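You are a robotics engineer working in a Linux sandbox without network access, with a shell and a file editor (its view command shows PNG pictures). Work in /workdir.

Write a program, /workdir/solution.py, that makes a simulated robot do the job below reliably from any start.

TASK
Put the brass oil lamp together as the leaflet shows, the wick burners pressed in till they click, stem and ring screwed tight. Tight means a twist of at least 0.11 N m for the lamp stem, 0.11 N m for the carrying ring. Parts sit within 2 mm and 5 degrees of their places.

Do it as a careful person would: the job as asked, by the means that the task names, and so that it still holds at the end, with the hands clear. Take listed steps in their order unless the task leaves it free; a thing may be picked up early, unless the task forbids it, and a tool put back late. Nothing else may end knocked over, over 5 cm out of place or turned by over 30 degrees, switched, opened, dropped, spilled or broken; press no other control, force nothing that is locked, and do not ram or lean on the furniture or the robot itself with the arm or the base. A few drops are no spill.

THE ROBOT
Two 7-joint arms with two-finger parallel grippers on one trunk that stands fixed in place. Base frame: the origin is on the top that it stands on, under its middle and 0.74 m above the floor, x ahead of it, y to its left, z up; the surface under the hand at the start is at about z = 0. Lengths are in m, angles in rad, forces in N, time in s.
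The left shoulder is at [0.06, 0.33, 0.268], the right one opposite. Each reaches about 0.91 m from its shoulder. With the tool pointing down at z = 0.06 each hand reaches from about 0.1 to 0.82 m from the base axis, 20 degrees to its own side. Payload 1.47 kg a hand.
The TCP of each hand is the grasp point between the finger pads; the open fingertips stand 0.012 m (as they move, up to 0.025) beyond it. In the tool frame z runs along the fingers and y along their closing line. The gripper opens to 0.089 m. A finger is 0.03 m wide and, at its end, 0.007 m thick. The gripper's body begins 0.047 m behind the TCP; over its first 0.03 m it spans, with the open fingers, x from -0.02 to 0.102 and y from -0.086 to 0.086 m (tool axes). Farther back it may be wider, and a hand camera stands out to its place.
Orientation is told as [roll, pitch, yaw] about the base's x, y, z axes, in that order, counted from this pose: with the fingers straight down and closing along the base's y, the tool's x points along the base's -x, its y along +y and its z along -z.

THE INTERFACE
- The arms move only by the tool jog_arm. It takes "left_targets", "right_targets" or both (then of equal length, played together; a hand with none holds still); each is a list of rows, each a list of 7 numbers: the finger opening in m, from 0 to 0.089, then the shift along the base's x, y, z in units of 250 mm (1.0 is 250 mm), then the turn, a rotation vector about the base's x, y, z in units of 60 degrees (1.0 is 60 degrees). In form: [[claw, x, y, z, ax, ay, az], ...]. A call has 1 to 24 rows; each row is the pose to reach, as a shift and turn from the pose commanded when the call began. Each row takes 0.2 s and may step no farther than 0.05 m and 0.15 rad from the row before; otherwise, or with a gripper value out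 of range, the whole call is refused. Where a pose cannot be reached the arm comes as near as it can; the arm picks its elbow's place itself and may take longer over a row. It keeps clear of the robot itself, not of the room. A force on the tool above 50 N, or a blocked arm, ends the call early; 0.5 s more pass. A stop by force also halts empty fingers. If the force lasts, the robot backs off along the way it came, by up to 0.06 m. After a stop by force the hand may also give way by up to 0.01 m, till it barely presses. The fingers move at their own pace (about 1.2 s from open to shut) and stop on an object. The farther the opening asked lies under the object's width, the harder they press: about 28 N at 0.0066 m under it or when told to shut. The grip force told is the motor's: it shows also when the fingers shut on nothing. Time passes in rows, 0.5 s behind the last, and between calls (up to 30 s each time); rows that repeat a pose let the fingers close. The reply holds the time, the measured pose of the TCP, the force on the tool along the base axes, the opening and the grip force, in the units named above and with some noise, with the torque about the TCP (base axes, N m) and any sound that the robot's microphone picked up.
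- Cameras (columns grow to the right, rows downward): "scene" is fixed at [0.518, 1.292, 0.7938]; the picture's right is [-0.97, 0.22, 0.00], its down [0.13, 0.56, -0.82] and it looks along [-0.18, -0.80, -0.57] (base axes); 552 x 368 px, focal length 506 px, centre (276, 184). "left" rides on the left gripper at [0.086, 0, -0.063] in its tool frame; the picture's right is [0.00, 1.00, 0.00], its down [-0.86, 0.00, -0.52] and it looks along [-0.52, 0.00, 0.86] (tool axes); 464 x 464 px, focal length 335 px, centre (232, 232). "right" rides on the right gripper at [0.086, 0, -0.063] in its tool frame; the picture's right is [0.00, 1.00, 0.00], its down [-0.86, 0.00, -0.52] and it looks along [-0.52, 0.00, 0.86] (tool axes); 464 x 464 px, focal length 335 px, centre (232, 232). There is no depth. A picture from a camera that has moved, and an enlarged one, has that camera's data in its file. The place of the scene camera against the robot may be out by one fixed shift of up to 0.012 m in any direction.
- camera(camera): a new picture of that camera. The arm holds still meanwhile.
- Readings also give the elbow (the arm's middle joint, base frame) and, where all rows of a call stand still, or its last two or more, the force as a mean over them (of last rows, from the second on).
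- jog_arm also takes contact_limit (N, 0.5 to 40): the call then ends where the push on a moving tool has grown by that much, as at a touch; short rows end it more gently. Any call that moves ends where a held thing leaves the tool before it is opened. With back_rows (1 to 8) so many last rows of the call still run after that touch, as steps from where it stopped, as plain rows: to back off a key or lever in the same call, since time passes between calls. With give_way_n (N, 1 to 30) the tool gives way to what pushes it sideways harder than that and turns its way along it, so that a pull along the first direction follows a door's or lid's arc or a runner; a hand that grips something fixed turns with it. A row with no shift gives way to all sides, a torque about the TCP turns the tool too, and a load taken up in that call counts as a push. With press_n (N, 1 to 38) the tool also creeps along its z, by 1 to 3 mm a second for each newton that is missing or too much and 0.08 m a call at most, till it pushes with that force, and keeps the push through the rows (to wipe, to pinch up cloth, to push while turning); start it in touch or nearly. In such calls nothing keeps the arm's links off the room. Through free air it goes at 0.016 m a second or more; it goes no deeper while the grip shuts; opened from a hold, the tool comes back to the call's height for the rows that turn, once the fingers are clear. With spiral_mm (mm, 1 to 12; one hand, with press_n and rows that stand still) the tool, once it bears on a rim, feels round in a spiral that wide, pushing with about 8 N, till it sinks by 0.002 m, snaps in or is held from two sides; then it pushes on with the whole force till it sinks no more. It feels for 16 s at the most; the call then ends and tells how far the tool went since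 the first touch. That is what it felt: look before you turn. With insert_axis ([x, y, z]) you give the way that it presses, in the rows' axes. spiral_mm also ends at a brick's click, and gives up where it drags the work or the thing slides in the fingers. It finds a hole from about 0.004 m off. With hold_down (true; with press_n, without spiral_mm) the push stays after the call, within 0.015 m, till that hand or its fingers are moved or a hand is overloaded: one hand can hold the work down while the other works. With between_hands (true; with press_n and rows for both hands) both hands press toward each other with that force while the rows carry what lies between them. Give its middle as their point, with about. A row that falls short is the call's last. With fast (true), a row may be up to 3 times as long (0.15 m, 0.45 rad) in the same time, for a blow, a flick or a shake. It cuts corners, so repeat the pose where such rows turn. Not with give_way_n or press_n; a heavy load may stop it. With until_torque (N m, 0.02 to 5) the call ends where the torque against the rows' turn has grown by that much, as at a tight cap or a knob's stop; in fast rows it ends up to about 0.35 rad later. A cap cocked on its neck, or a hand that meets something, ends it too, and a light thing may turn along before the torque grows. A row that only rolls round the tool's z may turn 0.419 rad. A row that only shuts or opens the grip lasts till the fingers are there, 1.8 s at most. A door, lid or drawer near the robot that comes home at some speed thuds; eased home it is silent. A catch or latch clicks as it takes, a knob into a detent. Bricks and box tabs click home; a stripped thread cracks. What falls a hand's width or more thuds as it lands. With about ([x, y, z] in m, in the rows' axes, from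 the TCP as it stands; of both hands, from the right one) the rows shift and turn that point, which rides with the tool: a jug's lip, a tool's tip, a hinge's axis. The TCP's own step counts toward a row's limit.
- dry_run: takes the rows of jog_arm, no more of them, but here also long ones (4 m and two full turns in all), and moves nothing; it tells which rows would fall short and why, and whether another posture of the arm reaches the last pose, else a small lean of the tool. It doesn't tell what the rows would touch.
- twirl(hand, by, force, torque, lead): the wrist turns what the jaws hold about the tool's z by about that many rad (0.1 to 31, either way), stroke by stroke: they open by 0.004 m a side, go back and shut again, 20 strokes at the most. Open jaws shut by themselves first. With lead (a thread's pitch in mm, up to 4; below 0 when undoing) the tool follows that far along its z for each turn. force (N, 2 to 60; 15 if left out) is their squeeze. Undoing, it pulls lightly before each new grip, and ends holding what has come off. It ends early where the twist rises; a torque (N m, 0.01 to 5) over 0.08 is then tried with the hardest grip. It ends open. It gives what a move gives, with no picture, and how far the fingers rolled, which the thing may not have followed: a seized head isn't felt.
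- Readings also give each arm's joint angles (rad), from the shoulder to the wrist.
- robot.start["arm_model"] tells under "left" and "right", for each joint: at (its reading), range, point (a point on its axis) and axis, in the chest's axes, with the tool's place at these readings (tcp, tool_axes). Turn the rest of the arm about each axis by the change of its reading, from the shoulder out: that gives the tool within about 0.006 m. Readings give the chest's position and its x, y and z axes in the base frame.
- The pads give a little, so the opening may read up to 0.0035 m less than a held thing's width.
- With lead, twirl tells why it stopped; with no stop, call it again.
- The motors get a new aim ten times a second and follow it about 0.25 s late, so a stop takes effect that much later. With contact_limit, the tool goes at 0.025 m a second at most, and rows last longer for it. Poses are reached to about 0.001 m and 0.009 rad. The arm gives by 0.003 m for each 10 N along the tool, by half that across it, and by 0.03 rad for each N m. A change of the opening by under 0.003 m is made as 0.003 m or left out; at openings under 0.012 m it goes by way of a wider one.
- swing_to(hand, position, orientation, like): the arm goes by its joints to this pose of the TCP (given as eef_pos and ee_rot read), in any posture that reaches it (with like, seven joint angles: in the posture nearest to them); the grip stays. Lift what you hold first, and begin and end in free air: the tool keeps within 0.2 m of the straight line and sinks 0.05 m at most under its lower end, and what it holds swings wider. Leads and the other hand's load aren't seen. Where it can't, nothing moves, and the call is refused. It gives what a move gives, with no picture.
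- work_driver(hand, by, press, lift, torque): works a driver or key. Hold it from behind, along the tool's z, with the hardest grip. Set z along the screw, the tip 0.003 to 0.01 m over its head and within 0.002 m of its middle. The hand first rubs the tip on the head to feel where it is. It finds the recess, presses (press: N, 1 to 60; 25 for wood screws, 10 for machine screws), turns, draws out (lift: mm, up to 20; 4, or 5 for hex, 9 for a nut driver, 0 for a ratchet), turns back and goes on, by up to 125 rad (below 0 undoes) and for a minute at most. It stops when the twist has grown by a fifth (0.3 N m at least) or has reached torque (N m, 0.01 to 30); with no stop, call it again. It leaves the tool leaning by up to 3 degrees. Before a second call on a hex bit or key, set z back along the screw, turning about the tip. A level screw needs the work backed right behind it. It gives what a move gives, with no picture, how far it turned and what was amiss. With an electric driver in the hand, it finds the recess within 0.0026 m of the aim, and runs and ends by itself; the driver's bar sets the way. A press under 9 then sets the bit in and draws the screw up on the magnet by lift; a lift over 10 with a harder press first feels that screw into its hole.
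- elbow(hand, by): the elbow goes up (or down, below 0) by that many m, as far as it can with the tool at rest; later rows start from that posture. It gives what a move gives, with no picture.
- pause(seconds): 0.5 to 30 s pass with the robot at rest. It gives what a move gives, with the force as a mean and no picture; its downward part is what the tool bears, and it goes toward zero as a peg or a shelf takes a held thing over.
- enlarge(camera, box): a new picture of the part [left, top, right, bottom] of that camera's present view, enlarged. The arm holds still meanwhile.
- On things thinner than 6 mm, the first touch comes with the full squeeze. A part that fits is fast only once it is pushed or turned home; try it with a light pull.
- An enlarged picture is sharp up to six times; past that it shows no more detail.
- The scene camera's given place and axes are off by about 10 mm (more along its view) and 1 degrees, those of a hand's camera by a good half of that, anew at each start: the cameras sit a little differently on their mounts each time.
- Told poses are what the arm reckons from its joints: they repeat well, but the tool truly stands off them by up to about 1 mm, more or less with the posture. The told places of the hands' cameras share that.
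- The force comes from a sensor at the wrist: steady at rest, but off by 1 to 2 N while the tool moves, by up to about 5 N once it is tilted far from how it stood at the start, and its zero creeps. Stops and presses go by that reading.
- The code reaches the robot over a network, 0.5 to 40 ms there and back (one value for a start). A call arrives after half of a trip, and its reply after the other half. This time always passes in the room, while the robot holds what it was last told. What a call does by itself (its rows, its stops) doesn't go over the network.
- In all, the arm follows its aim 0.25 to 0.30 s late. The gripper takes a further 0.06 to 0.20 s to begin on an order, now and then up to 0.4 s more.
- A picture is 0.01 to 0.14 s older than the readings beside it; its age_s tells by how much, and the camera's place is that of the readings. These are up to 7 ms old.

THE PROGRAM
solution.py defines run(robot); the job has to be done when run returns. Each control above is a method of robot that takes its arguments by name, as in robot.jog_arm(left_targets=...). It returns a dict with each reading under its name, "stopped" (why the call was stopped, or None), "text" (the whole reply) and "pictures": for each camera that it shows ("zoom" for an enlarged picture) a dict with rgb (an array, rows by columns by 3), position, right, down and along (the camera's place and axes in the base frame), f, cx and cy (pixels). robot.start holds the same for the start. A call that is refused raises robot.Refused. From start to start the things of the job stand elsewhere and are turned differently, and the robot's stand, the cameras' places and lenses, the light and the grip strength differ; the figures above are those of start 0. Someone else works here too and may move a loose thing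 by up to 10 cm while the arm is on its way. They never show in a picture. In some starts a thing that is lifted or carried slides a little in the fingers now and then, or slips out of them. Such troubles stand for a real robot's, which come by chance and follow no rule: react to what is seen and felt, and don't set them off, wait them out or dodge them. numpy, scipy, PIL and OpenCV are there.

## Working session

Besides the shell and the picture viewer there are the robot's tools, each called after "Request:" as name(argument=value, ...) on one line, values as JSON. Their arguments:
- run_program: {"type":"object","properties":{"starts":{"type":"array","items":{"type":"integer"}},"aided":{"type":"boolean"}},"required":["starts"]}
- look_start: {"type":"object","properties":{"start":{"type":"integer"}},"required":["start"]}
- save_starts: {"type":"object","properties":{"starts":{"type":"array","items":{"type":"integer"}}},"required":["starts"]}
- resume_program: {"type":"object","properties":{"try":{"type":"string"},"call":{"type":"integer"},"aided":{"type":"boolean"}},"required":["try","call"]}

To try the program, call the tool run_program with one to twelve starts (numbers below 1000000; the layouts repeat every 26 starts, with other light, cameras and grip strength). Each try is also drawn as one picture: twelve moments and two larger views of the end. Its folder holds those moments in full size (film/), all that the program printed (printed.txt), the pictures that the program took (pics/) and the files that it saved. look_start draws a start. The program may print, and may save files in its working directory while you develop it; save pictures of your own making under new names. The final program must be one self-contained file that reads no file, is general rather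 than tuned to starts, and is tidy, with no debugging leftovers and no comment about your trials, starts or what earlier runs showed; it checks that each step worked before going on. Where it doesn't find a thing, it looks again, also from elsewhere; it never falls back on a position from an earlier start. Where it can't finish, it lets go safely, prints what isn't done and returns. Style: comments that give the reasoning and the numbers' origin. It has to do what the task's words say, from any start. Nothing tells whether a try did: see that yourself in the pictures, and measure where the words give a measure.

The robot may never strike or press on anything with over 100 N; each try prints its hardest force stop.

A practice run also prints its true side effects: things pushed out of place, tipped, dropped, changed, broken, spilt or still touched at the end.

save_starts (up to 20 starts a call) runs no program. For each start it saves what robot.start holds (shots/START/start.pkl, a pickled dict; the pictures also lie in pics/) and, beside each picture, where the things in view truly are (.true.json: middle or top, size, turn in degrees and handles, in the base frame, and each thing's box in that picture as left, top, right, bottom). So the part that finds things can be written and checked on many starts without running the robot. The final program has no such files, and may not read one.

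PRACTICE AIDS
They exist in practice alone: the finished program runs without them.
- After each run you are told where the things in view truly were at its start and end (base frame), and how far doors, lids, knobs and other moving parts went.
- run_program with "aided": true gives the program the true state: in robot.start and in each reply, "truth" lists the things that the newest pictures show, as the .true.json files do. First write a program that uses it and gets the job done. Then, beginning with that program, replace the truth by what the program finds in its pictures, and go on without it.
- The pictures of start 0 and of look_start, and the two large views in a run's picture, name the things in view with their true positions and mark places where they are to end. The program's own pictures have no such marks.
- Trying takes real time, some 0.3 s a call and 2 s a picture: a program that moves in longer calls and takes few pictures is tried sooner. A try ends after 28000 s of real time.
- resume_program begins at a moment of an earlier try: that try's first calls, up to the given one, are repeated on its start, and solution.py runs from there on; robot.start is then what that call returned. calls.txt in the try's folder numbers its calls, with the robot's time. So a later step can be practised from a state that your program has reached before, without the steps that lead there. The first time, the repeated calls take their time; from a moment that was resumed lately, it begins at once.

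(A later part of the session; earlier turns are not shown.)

Request:
run_program(starts=[0,1,3,4,7,8,9,10,12,13,17,18], aided=true)

```text
start 0: the program ran to its end; ended at 131 s after 65 calls; force stops 0; side effects: none; picture: runs/025_start0/film.png
truly, at the start (base frame, m): lamp foot middle [0.357, 0.227, 0.026], turned -168.0 degrees; glazed bead middle [0.336, 0.41, 0.016], turned -163.0 degrees; oil font middle [0.274, -0.008, 0.023], turned -44.0 degrees; font lid middle [0.602, 0.316, 0.015], turned 62.0 degrees; light shield middle [0.311, 0.548, 0.02], turned 49.0 degrees; lamp stem middle [0.562, 0.407, 0.113], turned -135.0 degrees; wick burner middle [0.174, 0.233, 0.007], turned 62.0 degrees; wick burner middle [0.111, 0.183, 0.007], turned -103.0 degrees; wick burner middle [0.047, 0.116, 0.007], turned -46.0 degrees; carrying ring middle [0.178, 0.291, 0.006], turned -25.0 degrees; leaflet middle [0.597, 0.074, 0.133], turned -129.0 degrees
truly, at the end (base frame, m): lamp foot middle [0.357, 0.227, 0.026], turned -168.0 degrees; glazed bead middle [0.336, 0.41, 0.016], turned -163.0 degrees; oil font middle [0.274, -0.008, 0.023], turned -44.0 degrees; font lid middle [0.602, 0.316, 0.015], turned 62.0 degrees; light shield middle [0.311, 0.548, 0.02], turned 49.0 degrees; lamp stem middle [0.562, 0.407, 0.113], turned -135.0 degrees; wick burner middle [0.174, 0.233, 0.007], turned 62.0 degrees; wick burner middle [0.111, 0.183, 0.007], turned -103.0 degrees; wick burner middle [0.047, 0.116, 0.007], turned -46.0 degrees; carrying ring middle [0.178, 0.291, 0.006], turned -25.0 degrees; leaflet middle [0.597, 0.074, 0.133], turned -129.0 degrees

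start 1: the program ran to its end; ended at 145 s after 72 calls; force stops 0; side effects: none; picture: runs/025_start1/film.png
truly, at the start (base frame, m): lamp foot middle [0.17, 0.163, 0.026], turned -2.0 degrees; oil font middle [0.301, -0.076, 0.025], turned -86.0 degrees; font lid middle [0.293, 0.295, 0.015], turned 163.0 degrees; light shield middle [0.276, 0.493, 0.025], turned 53.0 degrees; lamp stem middle [0.21, 0.485, 0.113], turned -90.0 degrees; wick burner middle [0.056, 0.072, 0.007], turned 116.0 degrees; wick burner middle [0.148, -0.22, 0.007], turned 121.0 degrees; wick burner middle [0.062, -0.134, 0.007], turned -151.0 degrees; carrying ring middle [0.043, 0.169, 0.006], turned 17.0 degrees; leaflet middle [0.465, 0.278, 0.133], turned -93.0 degrees
truly, at the end (base frame, m): lamp foot middle [0.17, 0.163, 0.026], turned -2.0 degrees; oil font middle [0.301, -0.076, 0.025], turned -86.0 degrees; font lid middle [0.293, 0.295, 0.015], turned 163.0 degrees; light shield middle [0.276, 0.493, 0.025], turned 53.0 degrees; lamp stem middle [0.21, 0.485, 0.113], turned -90.0 degrees; wick burner middle [0.056, 0.072, 0.007], turned 116.0 degrees; wick burner middle [0.148, -0.22, 0.007], turned 121.0 degrees; wick burner middle [0.062, -0.134, 0.007], turned -151.0 degrees; carrying ring middle [0.043, 0.169, 0.006], turned 17.0 degrees

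start 3: the program ran to its end; ended at 122 s after 62 calls; force stops 0; side effects: none; picture: runs/025_start3/film.png
truly, at the start (base frame, m): lamp foot middle [0.273, 0.355, 0.026], turned -27.0 degrees; glazed bead middle [0.4, 0.266, 0.016], turned 116.0 degrees; oil font middle [0.27, -0.023, 0.023], turned -23.0 degrees; font lid middle [0.576, 0.56, 0.015], turned 46.0 degrees; light shield middle [0.474, 0.376, 0.033], turned -7.0 degrees; lamp stem middle [0.562, 0.407, 0.113], turned -135.0 degrees; wick burner middle [0.282, 0.14, 0.007], turned -111.0 degrees; wick burner middle [0.167, 0.199, 0.007], turned 101.0 degrees; wick burner middle [0.223, 0.208, 0.007], turned -80.0 degrees; carrying ring middle [0.046, 0.115, 0.006], turned 14.0 degrees; leaflet middle [0.61, 0.098, 0.133], turned -134.0 degrees
truly, at the end (base frame, m): lamp foot middle [0.273, 0.355, 0.026], turned -27.0 degrees; glazed bead middle [0.4, 0.266, 0.016], turned 116.0 degrees; oil font middle [0.27, -0.023, 0.023], turned -23.0 degrees; font lid middle [0.576, 0.56, 0.015], turned 46.0 degrees; light shield middle [0.474, 0.376, 0.033], turned -7.0 degrees; lamp stem middle [0.562, 0.407, 0.113], turned -135.0 degrees; wick burner middle [0.282, 0.14, 0.007], turned -111.0 degrees; wick burner middle [0.167, 0.199, 0.007], turned 101.0 degrees; wick burner middle [0.223, 0.208, 0.007], turned -80.0 degrees; carrying ring middle [0.046, 0.115, 0.006], turned 14.0 degrees; leaflet middle [0.61, 0.098, 0.133], turned -134.0 degrees

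start 4: the program did not end by itself; ended at 112 s after 60 calls; force stops 0; side effects: none; picture: runs/025_start4/film.png
truly, at the start (base frame, m): lamp foot middle [0.267, 0.295, 0.026], turned 178.0 degrees; glazed bead middle [0.408, 0.179, 0.016], turned 69.0 degrees; oil font middle [0.233, 0.05, 0.041], turned -178.0 degrees; font lid middle [0.432, 0.387, 0.025], turned 135.0 degrees; light shield middle [0.456, 0.58, 0.02], turned -26.0 degrees; lamp stem middle [0.562, 0.407, 0.113], turned -135.0 degrees; wick burner middle [0.214, -0.107, 0.007], turned 152.0 degrees; wick burner middle [0.101, -0.141, 0.007], turned -86.0 degrees; wick burner middle [0.158, 0.223, 0.007], turned -42.0 degrees; carrying ring middle [0.143, 0.139, 0.013], turned 139.0 degrees; leaflet middle [0.566, 0.023, 0.133], turned -139.0 degrees
truly, at the end (base frame, m): lamp foot middle [0.267, 0.295, 0.026], turned 178.0 degrees; glazed bead middle [0.408, 0.179, 0.016], turned 69.0 degrees; oil font middle [0.233, 0.05, 0.041], turned -178.0 degrees; font lid middle [0.432, 0.387, 0.025], turned 135.0 degrees; light shield middle [0.456, 0.58, 0.02], turned -26.0 degrees; lamp stem middle [0.562, 0.407, 0.113], turned -135.0 degrees; wick burner middle [0.214, -0.107, 0.007], turned 152.0 degrees; wick burner middle [0.101, -0.141, 0.007], turned -86.0 degrees; wick burner middle [0.158, 0.223, 0.007], turned -42.0 degrees; carrying ring middle [0.143, 0.139, 0.013], turned 139.0 degrees; leaflet middle [0.566, 0.023, 0.133], turned -139.0 degrees

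start 7: the program ran to its end; ended at 425 s after 167 calls; force stops 0; side effects: none; picture: runs/025_start7/film.png
truly, at the start (base frame, m): lamp foot middle [0.228, 0.225, 0.026], turned -136.0 degrees; glazed bead middle [0.373, 0.234, 0.016], turned -35.0 degrees; oil font middle [0.328, 0.012, 0.041], turned -146.0 degrees; light shield middle [0.502, 0.516, 0.02], turned -95.0 degrees; lamp stem middle [0.31, 0.485, 0.113], turned -90.0 degrees; wick burner middle [0.182, -0.148, 0.007], turned -4.0 degrees; wick burner middle [0.088, 0.192, 0.007], turned 56.0 degrees; wick burner middle [0.372, -0.219, 0.007], turned 3.0 degrees; carrying ring middle [0.198, -0.081, 0.015], turned 65.0 degrees; leaflet middle [0.558, 0.224, 0.133], turned -89.0 degrees
truly, at the end (base frame, m): lamp foot middle [0.228, 0.225, 0.026], turned -136.0 degrees; glazed bead middle [0.373, 0.234, 0.016], turned -35.0 degrees; oil font middle [0.328, 0.012, 0.041], turned -146.0 degrees; font lid middle [0.089, 0.498, 0.015], turned -174.0 degrees; light shield middle [0.502, 0.516, 0.02], turned -95.0 degrees; lamp stem middle [0.31, 0.485, 0.113], turned -90.0 degrees; wick burner middle [0.182, -0.148, 0.007], turned -4.0 degrees; wick burner middle [0.088, 0.192, 0.007], turned 56.0 degrees; wick burner middle [0.372, -0.219, 0.007], turned 3.0 degrees; carrying ring middle [0.198, -0.081, 0.015], turned 65.0 degrees

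start 8: the program ran to its end; ended at 131 s after 62 calls; force stops 0; side effects: none; picture: runs/025_start8/film.png
truly, at the start (base frame, m): lamp foot middle [0.354, -0.035, 0.026], turned 144.0 degrees; glazed bead middle [0.161, 0.009, 0.016], turned -73.0 degrees; oil font middle [0.415, -0.351, 0.025], turned 1.0 degrees; font lid middle [0.207, 0.076, 0.02], turned 70.0 degrees; light shield middle [0.14, -0.071, 0.02], turned 100.0 degrees; lamp stem middle [0.31, 0.185, 0.113], turned -90.0 degrees; wick burner middle [0.26, -0.513, 0.007], turned 15.0 degrees; wick burner middle [0.142, -0.137, 0.007], turned -63.0 degrees; wick burner middle [0.118, -0.194, 0.007], turned 157.0 degrees; carrying ring middle [0.42, -0.223, 0.006], turned 12.0 degrees; leaflet middle [0.591, -0.083, 0.133], turned -88.0 degrees
truly, at the end (base frame, m): lamp foot middle [0.354, -0.035, 0.026], turned 144.0 degrees; glazed bead middle [0.161, 0.009, 0.016], turned -73.0 degrees; oil font middle [0.415, -0.351, 0.025], turned 1.0 degrees; font lid middle [0.207, 0.076, 0.02], turned 70.0 degrees; light shield middle [0.14, -0.071, 0.02], turned 100.0 degrees; lamp stem middle [0.31, 0.185, 0.113], turned -90.0 degrees; wick burner middle [0.142, -0.137, 0.007], turned -63.0 degrees; wick burner middle [0.118, -0.194, 0.007], turned 157.0 degrees; carrying ring middle [0.42, -0.223, 0.006], turned 12.0 degrees; leaflet middle [0.591, -0.083, 0.133], turned -88.0 degrees

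start 9: the program ran to its end; ended at 138 s after 65 calls; force stops 0; side effects: none; picture: runs/025_start9/film.png
truly, at the start (base frame, m): lamp foot middle [0.239, 0.251, 0.026], turned 17.0 degrees; glazed bead middle [0.464, 0.408, 0.016], turned -152.0 degrees; oil font middle [0.409, -0.078, 0.025], turned 8.0 degrees; font lid middle [0.223, 0.53, 0.021], turned -126.0 degrees; light shield middle [0.233, 0.571, 0.025], turned -180.0 degrees; lamp stem middle [0.31, 0.485, 0.113], turned -90.0 degrees; wick burner middle [0.186, 0.122, 0.007], turned 132.0 degrees; carrying ring middle [0.31, 0.09, 0.006], turned -174.0 degrees; leaflet middle [0.597, 0.158, 0.133], turned -92.0 degrees
truly, at the end (base frame, m): lamp foot middle [0.239, 0.251, 0.026], turned 17.0 degrees; glazed bead middle [0.464, 0.408, 0.016], turned -152.0 degrees; oil font middle [0.409, -0.078, 0.025], turned 8.0 degrees; font lid middle [0.223, 0.53, 0.021], turned -126.0 degrees; light shield middle [0.233, 0.571, 0.025], turned -180.0 degrees; lamp stem middle [0.31, 0.485, 0.113], turned -90.0 degrees; wick burner middle [0.186, 0.122, 0.007], turned 132.0 degrees; wick burner middle [0.109, -0.034, 0.007], turned -62.0 degrees; wick burner middle [0.346, -0.212, 0.007], turned 148.0 degrees; carrying ring middle [0.31, 0.09, 0.006], turned -174.0 degrees; leaflet middle [0.597, 0.158, 0.133], turned -92.0 degrees

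start 10: the program ran to its end; ended at 140 s after 68 calls; force stops 0; side effects: none; picture: runs/025_start10/film.png
truly, at the start (base frame, m): lamp foot middle [0.355, -0.075, 0.026], turned 38.0 degrees; glazed bead middle [0.196, 0.298, 0.016], turned 34.0 degrees; oil font middle [0.402, -0.294, 0.025], turned 125.0 degrees; font lid middle [0.157, -0.122, 0.015], turned 94.0 degrees; light shield middle [0.103, 0.082, 0.02], turned 59.0 degrees; lamp stem middle [0.31, 0.185, 0.113], turned -90.0 degrees; wick burner middle [0.39, -0.442, 0.007], turned -131.0 degrees; wick burner middle [0.043, -0.139, 0.007], turned 93.0 degrees; wick burner middle [0.163, -0.2, 0.007], turned -81.0 degrees; leaflet middle [0.593, -0.035, 0.133], turned -91.0 degrees
truly, at the end (base frame, m): lamp foot middle [0.355, -0.075, 0.026], turned 38.0 degrees; glazed bead middle [0.196, 0.298, 0.016], turned 34.0 degrees; oil font middle [0.402, -0.294, 0.025], turned 125.0 degrees; font lid middle [0.157, -0.122, 0.015], turned 94.0 degrees; light shield middle [0.103, 0.082, 0.02], turned 59.0 degrees; lamp stem middle [0.31, 0.185, 0.113], turned -90.0 degrees; wick burner middle [0.043, -0.139, 0.007], turned 93.0 degrees; wick burner middle [0.163, -0.2, 0.007], turned -81.0 degrees; carrying ring middle [0.153, -0.396, 0.006], turned 58.0 degrees; leaflet middle [0.593, -0.035, 0.133], turned -91.0 degrees

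start 12: the program ran to its end; ended at 326 s after 147 calls; force stops 0; side effects: none; picture: runs/025_start12/film.png
truly, at the start (base frame, m): lamp foot middle [0.426, 0.176, 0.026], turned -25.0 degrees; glazed bead middle [0.443, 0.497, 0.016], turned -46.0 degrees; oil font middle [0.1, -0.108, 0.025], turned -50.0 degrees; font lid middle [0.291, 0.32, 0.015], turned 85.0 degrees; light shield middle [0.249, 0.421, 0.02], turned 109.0 degrees; lamp stem middle [0.562, 0.407, 0.113], turned -135.0 degrees; wick burner middle [0.27, 0.149, 0.007], turned 5.0 degrees; wick burner middle [0.356, 0.016, 0.007], turned 162.0 degrees; carrying ring middle [0.154, 0.086, 0.022], turned 27.0 degrees; leaflet middle [0.553, -0.006, 0.133], turned -135.0 degrees
truly, at the end (base frame, m): lamp foot middle [0.426, 0.176, 0.026], turned -25.0 degrees; glazed bead middle [0.443, 0.497, 0.016], turned -46.0 degrees; oil font middle [0.1, -0.108, 0.025], turned -50.0 degrees; font lid middle [0.291, 0.32, 0.015], turned 85.0 degrees; light shield middle [0.249, 0.421, 0.02], turned 109.0 degrees; lamp stem middle [0.562, 0.407, 0.113], turned -135.0 degrees; wick burner middle [0.27, 0.149, 0.007], turned 5.0 degrees; wick burner middle [0.356, 0.016, 0.007], turned 162.0 degrees; carrying ring middle [0.154, 0.086, 0.022], turned 27.0 degrees

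start 13: the program ran to its end; ended at 140 s after 68 calls; force stops 0; side effects: none; picture: runs/025_start13/film.png
truly, at the start (base frame, m): lamp foot middle [0.216, 0.241, 0.026], turned 20.0 degrees; glazed bead middle [0.476, 0.424, 0.016], turned 81.0 degrees; oil font middle [0.397, 0.066, 0.025], turned -64.0 degrees; font lid middle [0.424, 0.248, 0.015], turned 68.0 degrees; light shield middle [0.328, 0.434, 0.033], turned -15.0 degrees; lamp stem middle [0.31, 0.535, 0.113], turned -90.0 degrees; wick burner middle [0.404, 0.177, 0.007], turned 131.0 degrees; wick burner middle [0.352, 0.244, 0.007], turned 121.0 degrees; wick burner middle [0.154, 0.097, 0.007], turned -74.0 degrees; carrying ring middle [0.178, -0.112, 0.006], turned -49.0 degrees; leaflet middle [0.608, 0.384, 0.133], turned -90.0 degrees
truly, at the end (base frame, m): lamp foot middle [0.216, 0.241, 0.026], turned 20.0 degrees; glazed bead middle [0.476, 0.424, 0.016], turned 81.0 degrees; oil font middle [0.397, 0.066, 0.025], turned -64.0 degrees; font lid middle [0.424, 0.248, 0.015], turned 68.0 degrees; lamp stem middle [0.31, 0.535, 0.113], turned -90.0 degrees; wick burner middle [0.404, 0.177, 0.007], turned 131.0 degrees; wick burner middle [0.352, 0.244, 0.007], turned 121.0 degrees; wick burner middle [0.154, 0.097, 0.007], turned -74.0 degrees; carrying ring middle [0.178, -0.112, 0.006], turned -49.0 degrees; leaflet middle [0.608, 0.384, 0.133], turned -90.0 degrees

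start 17: the program ran to its end; ended at 130 s after 61 calls; force stops 0; side effects: none; picture: runs/025_start17/film.png
truly, at the start (base frame, m): lamp foot middle [0.285, 0.318, 0.026], turned 103.0 degrees; glazed bead middle [0.567, 0.34, 0.016], turned -107.0 degrees; oil font middle [0.251, 0.046, 0.041], turned 39.0 degrees; font lid middle [0.418, 0.205, 0.015], turned 63.0 degrees; light shield middle [0.487, 0.227, 0.02], turned 89.0 degrees; lamp stem middle [0.562, 0.407, 0.113], turned -135.0 degrees; wick burner middle [0.227, 0.196, 0.007], turned 26.0 degrees; wick burner middle [0.344, -0.145, 0.007], turned 66.0 degrees; wick burner middle [0.103, -0.099, 0.007], turned 85.0 degrees; carrying ring middle [0.122, -0.005, 0.022], turned 128.0 degrees; leaflet middle [0.576, 0.059, 0.133], turned -135.0 degrees
truly, at the end (base frame, m): lamp foot middle [0.285, 0.318, 0.026], turned 103.0 degrees; glazed bead middle [0.567, 0.34, 0.016], turned -107.0 degrees; oil font middle [0.251, 0.046, 0.041], turned 39.0 degrees; font lid middle [0.418, 0.205, 0.015], turned 63.0 degrees; light shield middle [0.487, 0.227, 0.02], turned 89.0 degrees; lamp stem middle [0.562, 0.407, 0.113], turned -135.0 degrees; wick burner middle [0.227, 0.196, 0.007], turned 26.0 degrees; wick burner middle [0.344, -0.145, 0.007], turned 66.0 degrees; wick burner middle [0.103, -0.099, 0.007], turned 85.0 degrees; carrying ring middle [0.122, -0.005, 0.022], turned 128.0 degrees; leaflet middle [0.576, 0.059, 0.133], turned -135.0 degrees

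start 18: the program ran to its end; ended at 117 s after 62 calls; force stops 0; side effects: none; picture: runs/025_start18/film.png
truly, at the start (base frame, m): lamp foot middle [0.269, 0.322, 0.026], turned -42.0 degrees; glazed bead middle [0.482, 0.29, 0.016], turned -164.0 degrees; oil font middle [0.261, -0.034, 0.025], turned -57.0 degrees; font lid middle [0.364, 0.389, 0.015], turned 25.0 degrees; light shield middle [0.409, 0.197, 0.02], turned 150.0 degrees; lamp stem middle [0.562, 0.407, 0.113], turned -135.0 degrees; wick burner middle [0.338, 0.247, 0.007], turned -105.0 degrees; wick burner middle [0.356, 0.105, 0.007], turned -46.0 degrees; wick burner middle [0.286, 0.179, 0.007], turned 147.0 degrees; leaflet middle [0.644, 0.09, 0.133], turned -127.0 degrees
truly, at the end (base frame, m): lamp foot middle [0.269, 0.322, 0.026], turned -42.0 degrees; glazed bead middle [0.482, 0.29, 0.016], turned -164.0 degrees; oil font middle [0.261, -0.034, 0.025], turned -57.0 degrees; font lid middle [0.364, 0.389, 0.015], turned 25.0 degrees; light shield middle [0.409, 0.197, 0.02], turned 150.0 degrees; lamp stem middle [0.562, 0.407, 0.113], turned -135.0 degrees; wick burner middle [0.338, 0.247, 0.007], turned -105.0 degrees; wick burner middle [0.356, 0.105, 0.007], turned -46.0 degrees; wick burner middle [0.286, 0.179, 0.007], turned 147.0 degrees; carrying ring middle [0.113, 0.179, 0.006], turned 122.0 degrees
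```

Request:
run_program(starts=[19,20,21,22,23,24,25], aided=true)

```text
start 19: the program ran to its end; ended at 118 s after 62 calls; force stops 0; side effects: none; picture: runs/026_start19/film.png
truly, at the start (base frame, m): lamp foot middle [0.373, 0.239, 0.026], turned 68.0 degrees; glazed bead middle [0.487, 0.181, 0.016], turned 76.0 degrees; oil font middle [0.298, 0.054, 0.027], turned -128.0 degrees; font lid middle [0.354, 0.42, 0.015], turned -51.0 degrees; light shield middle [0.472, 0.491, 0.02], turned -136.0 degrees; lamp stem middle [0.562, 0.407, 0.113], turned -135.0 degrees; wick burner middle [0.284, -0.088, 0.007], turned -88.0 degrees; wick burner middle [0.31, 0.367, 0.007], turned 85.0 degrees; wick burner middle [0.03, 0.171, 0.007], turned 120.0 degrees; carrying ring middle [0.213, 0.148, 0.017], turned -172.0 degrees; leaflet middle [0.602, 0.025, 0.133], turned -139.0 degrees
truly, at the end (base frame, m): lamp foot middle [0.373, 0.239, 0.026], turned 68.0 degrees; glazed bead middle [0.487, 0.181, 0.016], turned 76.0 degrees; oil font middle [0.298, 0.054, 0.027], turned -128.0 degrees; font lid middle [0.354, 0.42, 0.015], turned -51.0 degrees; light shield middle [0.472, 0.491, 0.02], turned -136.0 degrees; lamp stem middle [0.562, 0.407, 0.113], turned -135.0 degrees; wick burner middle [0.284, -0.088, 0.007], turned -88.0 degrees; wick burner middle [0.31, 0.367, 0.007], turned 85.0 degrees; wick burner middle [0.03, 0.171, 0.007], turned 120.0 degrees; carrying ring middle [0.213, 0.148, 0.017], turned -172.0 degrees; leaflet middle [0.602, 0.025, 0.133], turned -139.0 degrees

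start 20: the program ran to its end; ended at 124 s after 64 calls; force stops 0; side effects: none; picture: runs/026_start20/film.png
truly, at the start (base frame, m): lamp foot middle [0.235, -0.091, 0.026], turned -124.0 degrees; glazed bead middle [0.159, 0.152, 0.016], turned -55.0 degrees; oil font middle [0.407, -0.34, 0.025], turned 22.0 degrees; font lid middle [0.411, 0.05, 0.015], turned -141.0 degrees; light shield middle [0.414, -0.086, 0.02], turned 174.0 degrees; lamp stem middle [0.31, 0.185, 0.113], turned -90.0 degrees; wick burner middle [0.456, -0.484, 0.007], turned 145.0 degrees; wick burner middle [0.07, -0.165, 0.007], turned -91.0 degrees; wick burner middle [0.389, -0.214, 0.007], turned 91.0 degrees; carrying ring middle [0.246, -0.502, 0.006], turned -138.0 degrees; leaflet middle [0.592, -0.049, 0.133], turned -90.0 degrees
truly, at the end (base frame, m): lamp foot middle [0.235, -0.091, 0.026], turned -124.0 degrees; glazed bead middle [0.159, 0.152, 0.016], turned -55.0 degrees; oil font middle [0.407, -0.34, 0.025], turned 22.0 degrees; font lid middle [0.411, 0.05, 0.015], turned -141.0 degrees; light shield middle [0.414, -0.086, 0.02], turned 174.0 degrees; lamp stem middle [0.31, 0.185, 0.113], turned -90.0 degrees; wick burner middle [0.456, -0.484, 0.007], turned 145.0 degrees; wick burner middle [0.07, -0.165, 0.007], turned -91.0 degrees; wick burner middle [0.389, -0.214, 0.007], turned 91.0 degrees; carrying ring middle [0.246, -0.502, 0.006], turned -138.0 degrees; leaflet middle [0.592, -0.049, 0.133], turned -90.0 degrees

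start 21: the program ran to its end; ended at 111 s after 61 calls; force stops 0; side effects: none; picture: runs/026_start21/film.png
truly, at the start (base frame, m): lamp foot middle [0.217, 0.283, 0.026], turned -175.0 degrees; glazed bead middle [0.355, 0.343, 0.016], turned -153.0 degrees; oil font middle [0.133, -0.112, 0.025], turned -105.0 degrees; font lid middle [0.366, 0.569, 0.015], turned 46.0 degrees; light shield middle [0.34, 0.519, 0.02], turned 4.0 degrees; lamp stem middle [0.26, 0.535, 0.113], turned -90.0 degrees; wick burner middle [0.365, 0.183, 0.007], turned 180.0 degrees; wick burner middle [0.371, 0.241, 0.007], turned 41.0 degrees; wick burner middle [0.342, -0.149, 0.007], turned 40.0 degrees; carrying ring middle [0.288, 0.044, 0.022], turned 126.0 degrees; leaflet middle [0.518, 0.296, 0.133], turned -87.0 degrees
truly, at the end (base frame, m): lamp foot middle [0.217, 0.283, 0.026], turned -175.0 degrees; glazed bead middle [0.355, 0.343, 0.016], turned -153.0 degrees; oil font middle [0.133, -0.112, 0.025], turned -105.0 degrees; font lid middle [0.366, 0.569, 0.015], turned 46.0 degrees; light shield middle [0.34, 0.519, 0.02], turned 4.0 degrees; lamp stem middle [0.26, 0.535, 0.113], turned -90.0 degrees; wick burner middle [0.365, 0.183, 0.007], turned 180.0 degrees; wick burner middle [0.371, 0.241, 0.007], turned 41.0 degrees; wick burner middle [0.342, -0.149, 0.007], turned 40.0 degrees; carrying ring middle [0.288, 0.044, 0.022], turned 126.0 degrees; leaflet middle [0.518, 0.296, 0.133], turned -87.0 degrees

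start 22: the program ran to its end; ended at 119 s after 62 calls; force stops 0; side effects: none; picture: runs/026_start22/film.png
truly, at the start (base frame, m): lamp foot middle [0.252, 0.297, 0.026], turned 173.0 degrees; glazed bead middle [0.583, 0.314, 0.016], turned -179.0 degrees; oil font middle [0.101, -0.086, 0.025], turned 165.0 degrees; font lid middle [0.419, 0.209, 0.015], turned 23.0 degrees; light shield middle [0.362, 0.39, 0.02], turned -131.0 degrees; lamp stem middle [0.562, 0.407, 0.113], turned -135.0 degrees; wick burner middle [0.366, 0.008, 0.007], turned 144.0 degrees; wick burner middle [-0.019, 0.207, 0.007], turned -169.0 degrees; wick burner middle [0.368, 0.127, 0.007], turned 28.0 degrees; carrying ring middle [0.052, 0.103, 0.006], turned 74.0 degrees; leaflet middle [0.52, -0.058, 0.133], turned -137.0 degrees
truly, at the end (base frame, m): lamp foot middle [0.252, 0.297, 0.026], turned 173.0 degrees; glazed bead middle [0.583, 0.314, 0.016], turned -179.0 degrees; oil font middle [0.101, -0.086, 0.025], turned 165.0 degrees; font lid middle [0.419, 0.209, 0.015], turned 23.0 degrees; light shield middle [0.362, 0.39, 0.02], turned -131.0 degrees; lamp stem middle [0.562, 0.407, 0.113], turned -135.0 degrees; wick burner middle [0.366, 0.008, 0.007], turned 144.0 degrees; wick burner middle [-0.019, 0.207, 0.007], turned -169.0 degrees; wick burner middle [0.368, 0.127, 0.007], turned 28.0 degrees; carrying ring middle [0.052, 0.103, 0.006], turned 74.0 degrees

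start 23: the program ran to its end; ended at 118 s after 62 calls; force stops 0; side effects: none; picture: runs/026_start23/film.png
truly, at the start (base frame, m): lamp foot middle [0.386, 0.149, 0.026], turned 76.0 degrees; glazed bead middle [0.263, 0.272, 0.016], turned -81.0 degrees; oil font middle [0.316, -0.045, 0.041], turned 91.0 degrees; font lid middle [0.174, 0.182, 0.015], turned -72.0 degrees; light shield middle [0.399, 0.289, 0.02], turned -117.0 degrees; lamp stem middle [0.31, 0.485, 0.113], turned -90.0 degrees; wick burner middle [0.178, 0.078, 0.007], turned 55.0 degrees; wick burner middle [0.444, 0.029, 0.007], turned 58.0 degrees; wick burner middle [0.124, -0.091, 0.007], turned -102.0 degrees; carrying ring middle [0.417, -0.082, 0.006], turned -13.0 degrees; leaflet middle [0.601, 0.223, 0.133], turned -94.0 degrees
truly, at the end (base frame, m): lamp foot middle [0.386, 0.149, 0.026], turned 76.0 degrees; glazed bead middle [0.263, 0.272, 0.016], turned -81.0 degrees; oil font middle [0.316, -0.045, 0.041], turned 91.0 degrees; font lid middle [0.174, 0.182, 0.015], turned -72.0 degrees; light shield middle [0.399, 0.289, 0.02], turned -117.0 degrees; lamp stem middle [0.31, 0.485, 0.113], turned -90.0 degrees; wick burner middle [0.178, 0.078, 0.007], turned 55.0 degrees; wick burner middle [0.444, 0.029, 0.007], turned 58.0 degrees; wick burner middle [0.124, -0.091, 0.007], turned -102.0 degrees; carrying ring middle [0.417, -0.082, 0.006], turned -13.0 degrees; leaflet middle [0.601, 0.223, 0.133], turned -94.0 degrees

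start 24: the program ran to its end; ended at 129 s after 67 calls; force stops 0; side effects: none; picture: runs/026_start24/film.png
truly, at the start (base frame, m): lamp foot middle [0.421, 0.192, 0.026], turned -177.0 degrees; glazed bead middle [0.624, 0.398, 0.016], turned -137.0 degrees; oil font middle [0.296, 0.023, 0.027], turned -133.0 degrees; font lid middle [0.301, 0.352, 0.015], turned -160.0 degrees; light shield middle [0.395, 0.374, 0.026], turned -125.0 degrees; lamp stem middle [0.562, 0.407, 0.113], turned -135.0 degrees; wick burner middle [0.245, -0.115, 0.007], turned 81.0 degrees; wick burner middle [0.365, 0.07, 0.007], turned -96.0 degrees; wick burner middle [0.271, 0.232, 0.007], turned -170.0 degrees; carrying ring middle [0.123, -0.044, 0.018], turned 9.0 degrees; leaflet middle [0.521, -0.035, 0.133], turned -136.0 degrees
truly, at the end (base frame, m): lamp foot middle [0.421, 0.192, 0.026], turned -177.0 degrees; glazed bead middle [0.624, 0.398, 0.016], turned -137.0 degrees; oil font middle [0.296, 0.023, 0.027], turned -133.0 degrees; font lid middle [0.301, 0.352, 0.015], turned -160.0 degrees; light shield middle [0.395, 0.374, 0.026], turned -125.0 degrees; lamp stem middle [0.562, 0.407, 0.113], turned -135.0 degrees; wick burner middle [0.245, -0.115, 0.007], turned 81.0 degrees; wick burner middle [0.365, 0.07, 0.007], turned -96.0 degrees; wick burner middle [0.271, 0.232, 0.007], turned -170.0 degrees; carrying ring middle [0.123, -0.044, 0.018], turned 9.0 degrees; leaflet middle [0.521, -0.035, 0.133], turned -136.0 degrees

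start 25: the program ran to its end; ended at 118 s after 61 calls; force stops 0; side effects: none; picture: runs/026_start25/film.png
truly, at the start (base frame, m): lamp foot middle [0.468, 0.186, 0.026], turned 123.0 degrees; glazed bead middle [0.5, 0.414, 0.026], turned -54.0 degrees; oil font middle [0.301, 0.014, 0.025], turned -85.0 degrees; font lid middle [0.327, 0.301, 0.015], turned -143.0 degrees; light shield middle [0.389, 0.431, 0.02], turned -39.0 degrees; lamp stem middle [0.562, 0.407, 0.113], turned -135.0 degrees; wick burner middle [0.019, 0.136, 0.007], turned -89.0 degrees; carrying ring middle [0.13, -0.104, 0.006], turned 0.0 degrees; leaflet middle [0.556, -0.028, 0.133], turned -135.0 degrees
truly, at the end (base frame, m): lamp foot middle [0.468, 0.186, 0.026], turned 123.0 degrees; oil font middle [0.301, 0.014, 0.025], turned -85.0 degrees; font lid middle [0.327, 0.301, 0.015], turned -143.0 degrees; light shield middle [0.389, 0.431, 0.02], turned -39.0 degrees; lamp stem middle [0.562, 0.407, 0.113], turned -135.0 degrees; wick burner middle [0.019, 0.136, 0.007], turned -89.0 degrees; wick burner middle [0.32, 0.17, 0.007], turned 18.0 degrees; wick burner middle [0.134, 0.238, 0.007], turned 49.0 degrees; carrying ring middle [0.13, -0.104, 0.006], turned 0.0 degrees; leaflet middle [0.556, -0.028, 0.133], turned -135.0 degrees
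```

```bash
cd /workdir && wc -l src/*.py dev/*.py && cat build.sh && ls runs | tail -40
```

```text
   114 src/10_geometry.py
   128 src/20_parts.py
   171 src/30_arm.py
    70 src/40_world.py
   312 src/50_motion.py
   325 src/60_picture.py
   227 src/70_finding.py
    96 src/75_looking.py
   170 src/80_grips.py
   190 src/85_scout.py
   421 src/90_job.py
    17 dev/arm_overlay.py
    36 dev/carve.py
    18 dev/e1.py
    34 dev/e2.py
    22 dev/e3.py
    47 dev/e4.py
    19 dev/e5.py
    19 dev/e6.py
     7 dev/e7.py
    10 dev/ed.py
     9 dev/expbase.py
     9 dev/full.py
    86 dev/log.py
    29 dev/off.py
    12 dev/refit.py
     9 dev/showfit.py
    29 dev/sw.py
    19 dev/t1.py
    22 dev/t2.py
    41 dev/t3.py
    24 dev/t3plot.py
    60 dev/t4.py
    26 dev/t5.py
    18 dev/t6.py
    30 dev/t7.py
    18 dev/undef.py
  2894 total
#!/bin/bash
# usage: build.sh [extra dev files appended]
cd /workdir; cat src/*.py "$@" > solution.py; python3 -m py_compile solution.py
017_start23
018_start23
019_start23
020_start23
021_start23
022_start28
022_start31
022_start32
022_start37
023_start11
023_start12
023_start14
023_start15
023_start16
023_start2
023_start5
023_start6
024_start15
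024_start16
024_start2
024_start23
025_start0
025_start1
025_start10
025_start12
025_start13
025_start17
025_start18
025_start3
025_start4
025_start7
025_start8
025_start9
026_start19
026_start20
026_start21
026_start22
026_start23
026_start24
026_start25
```

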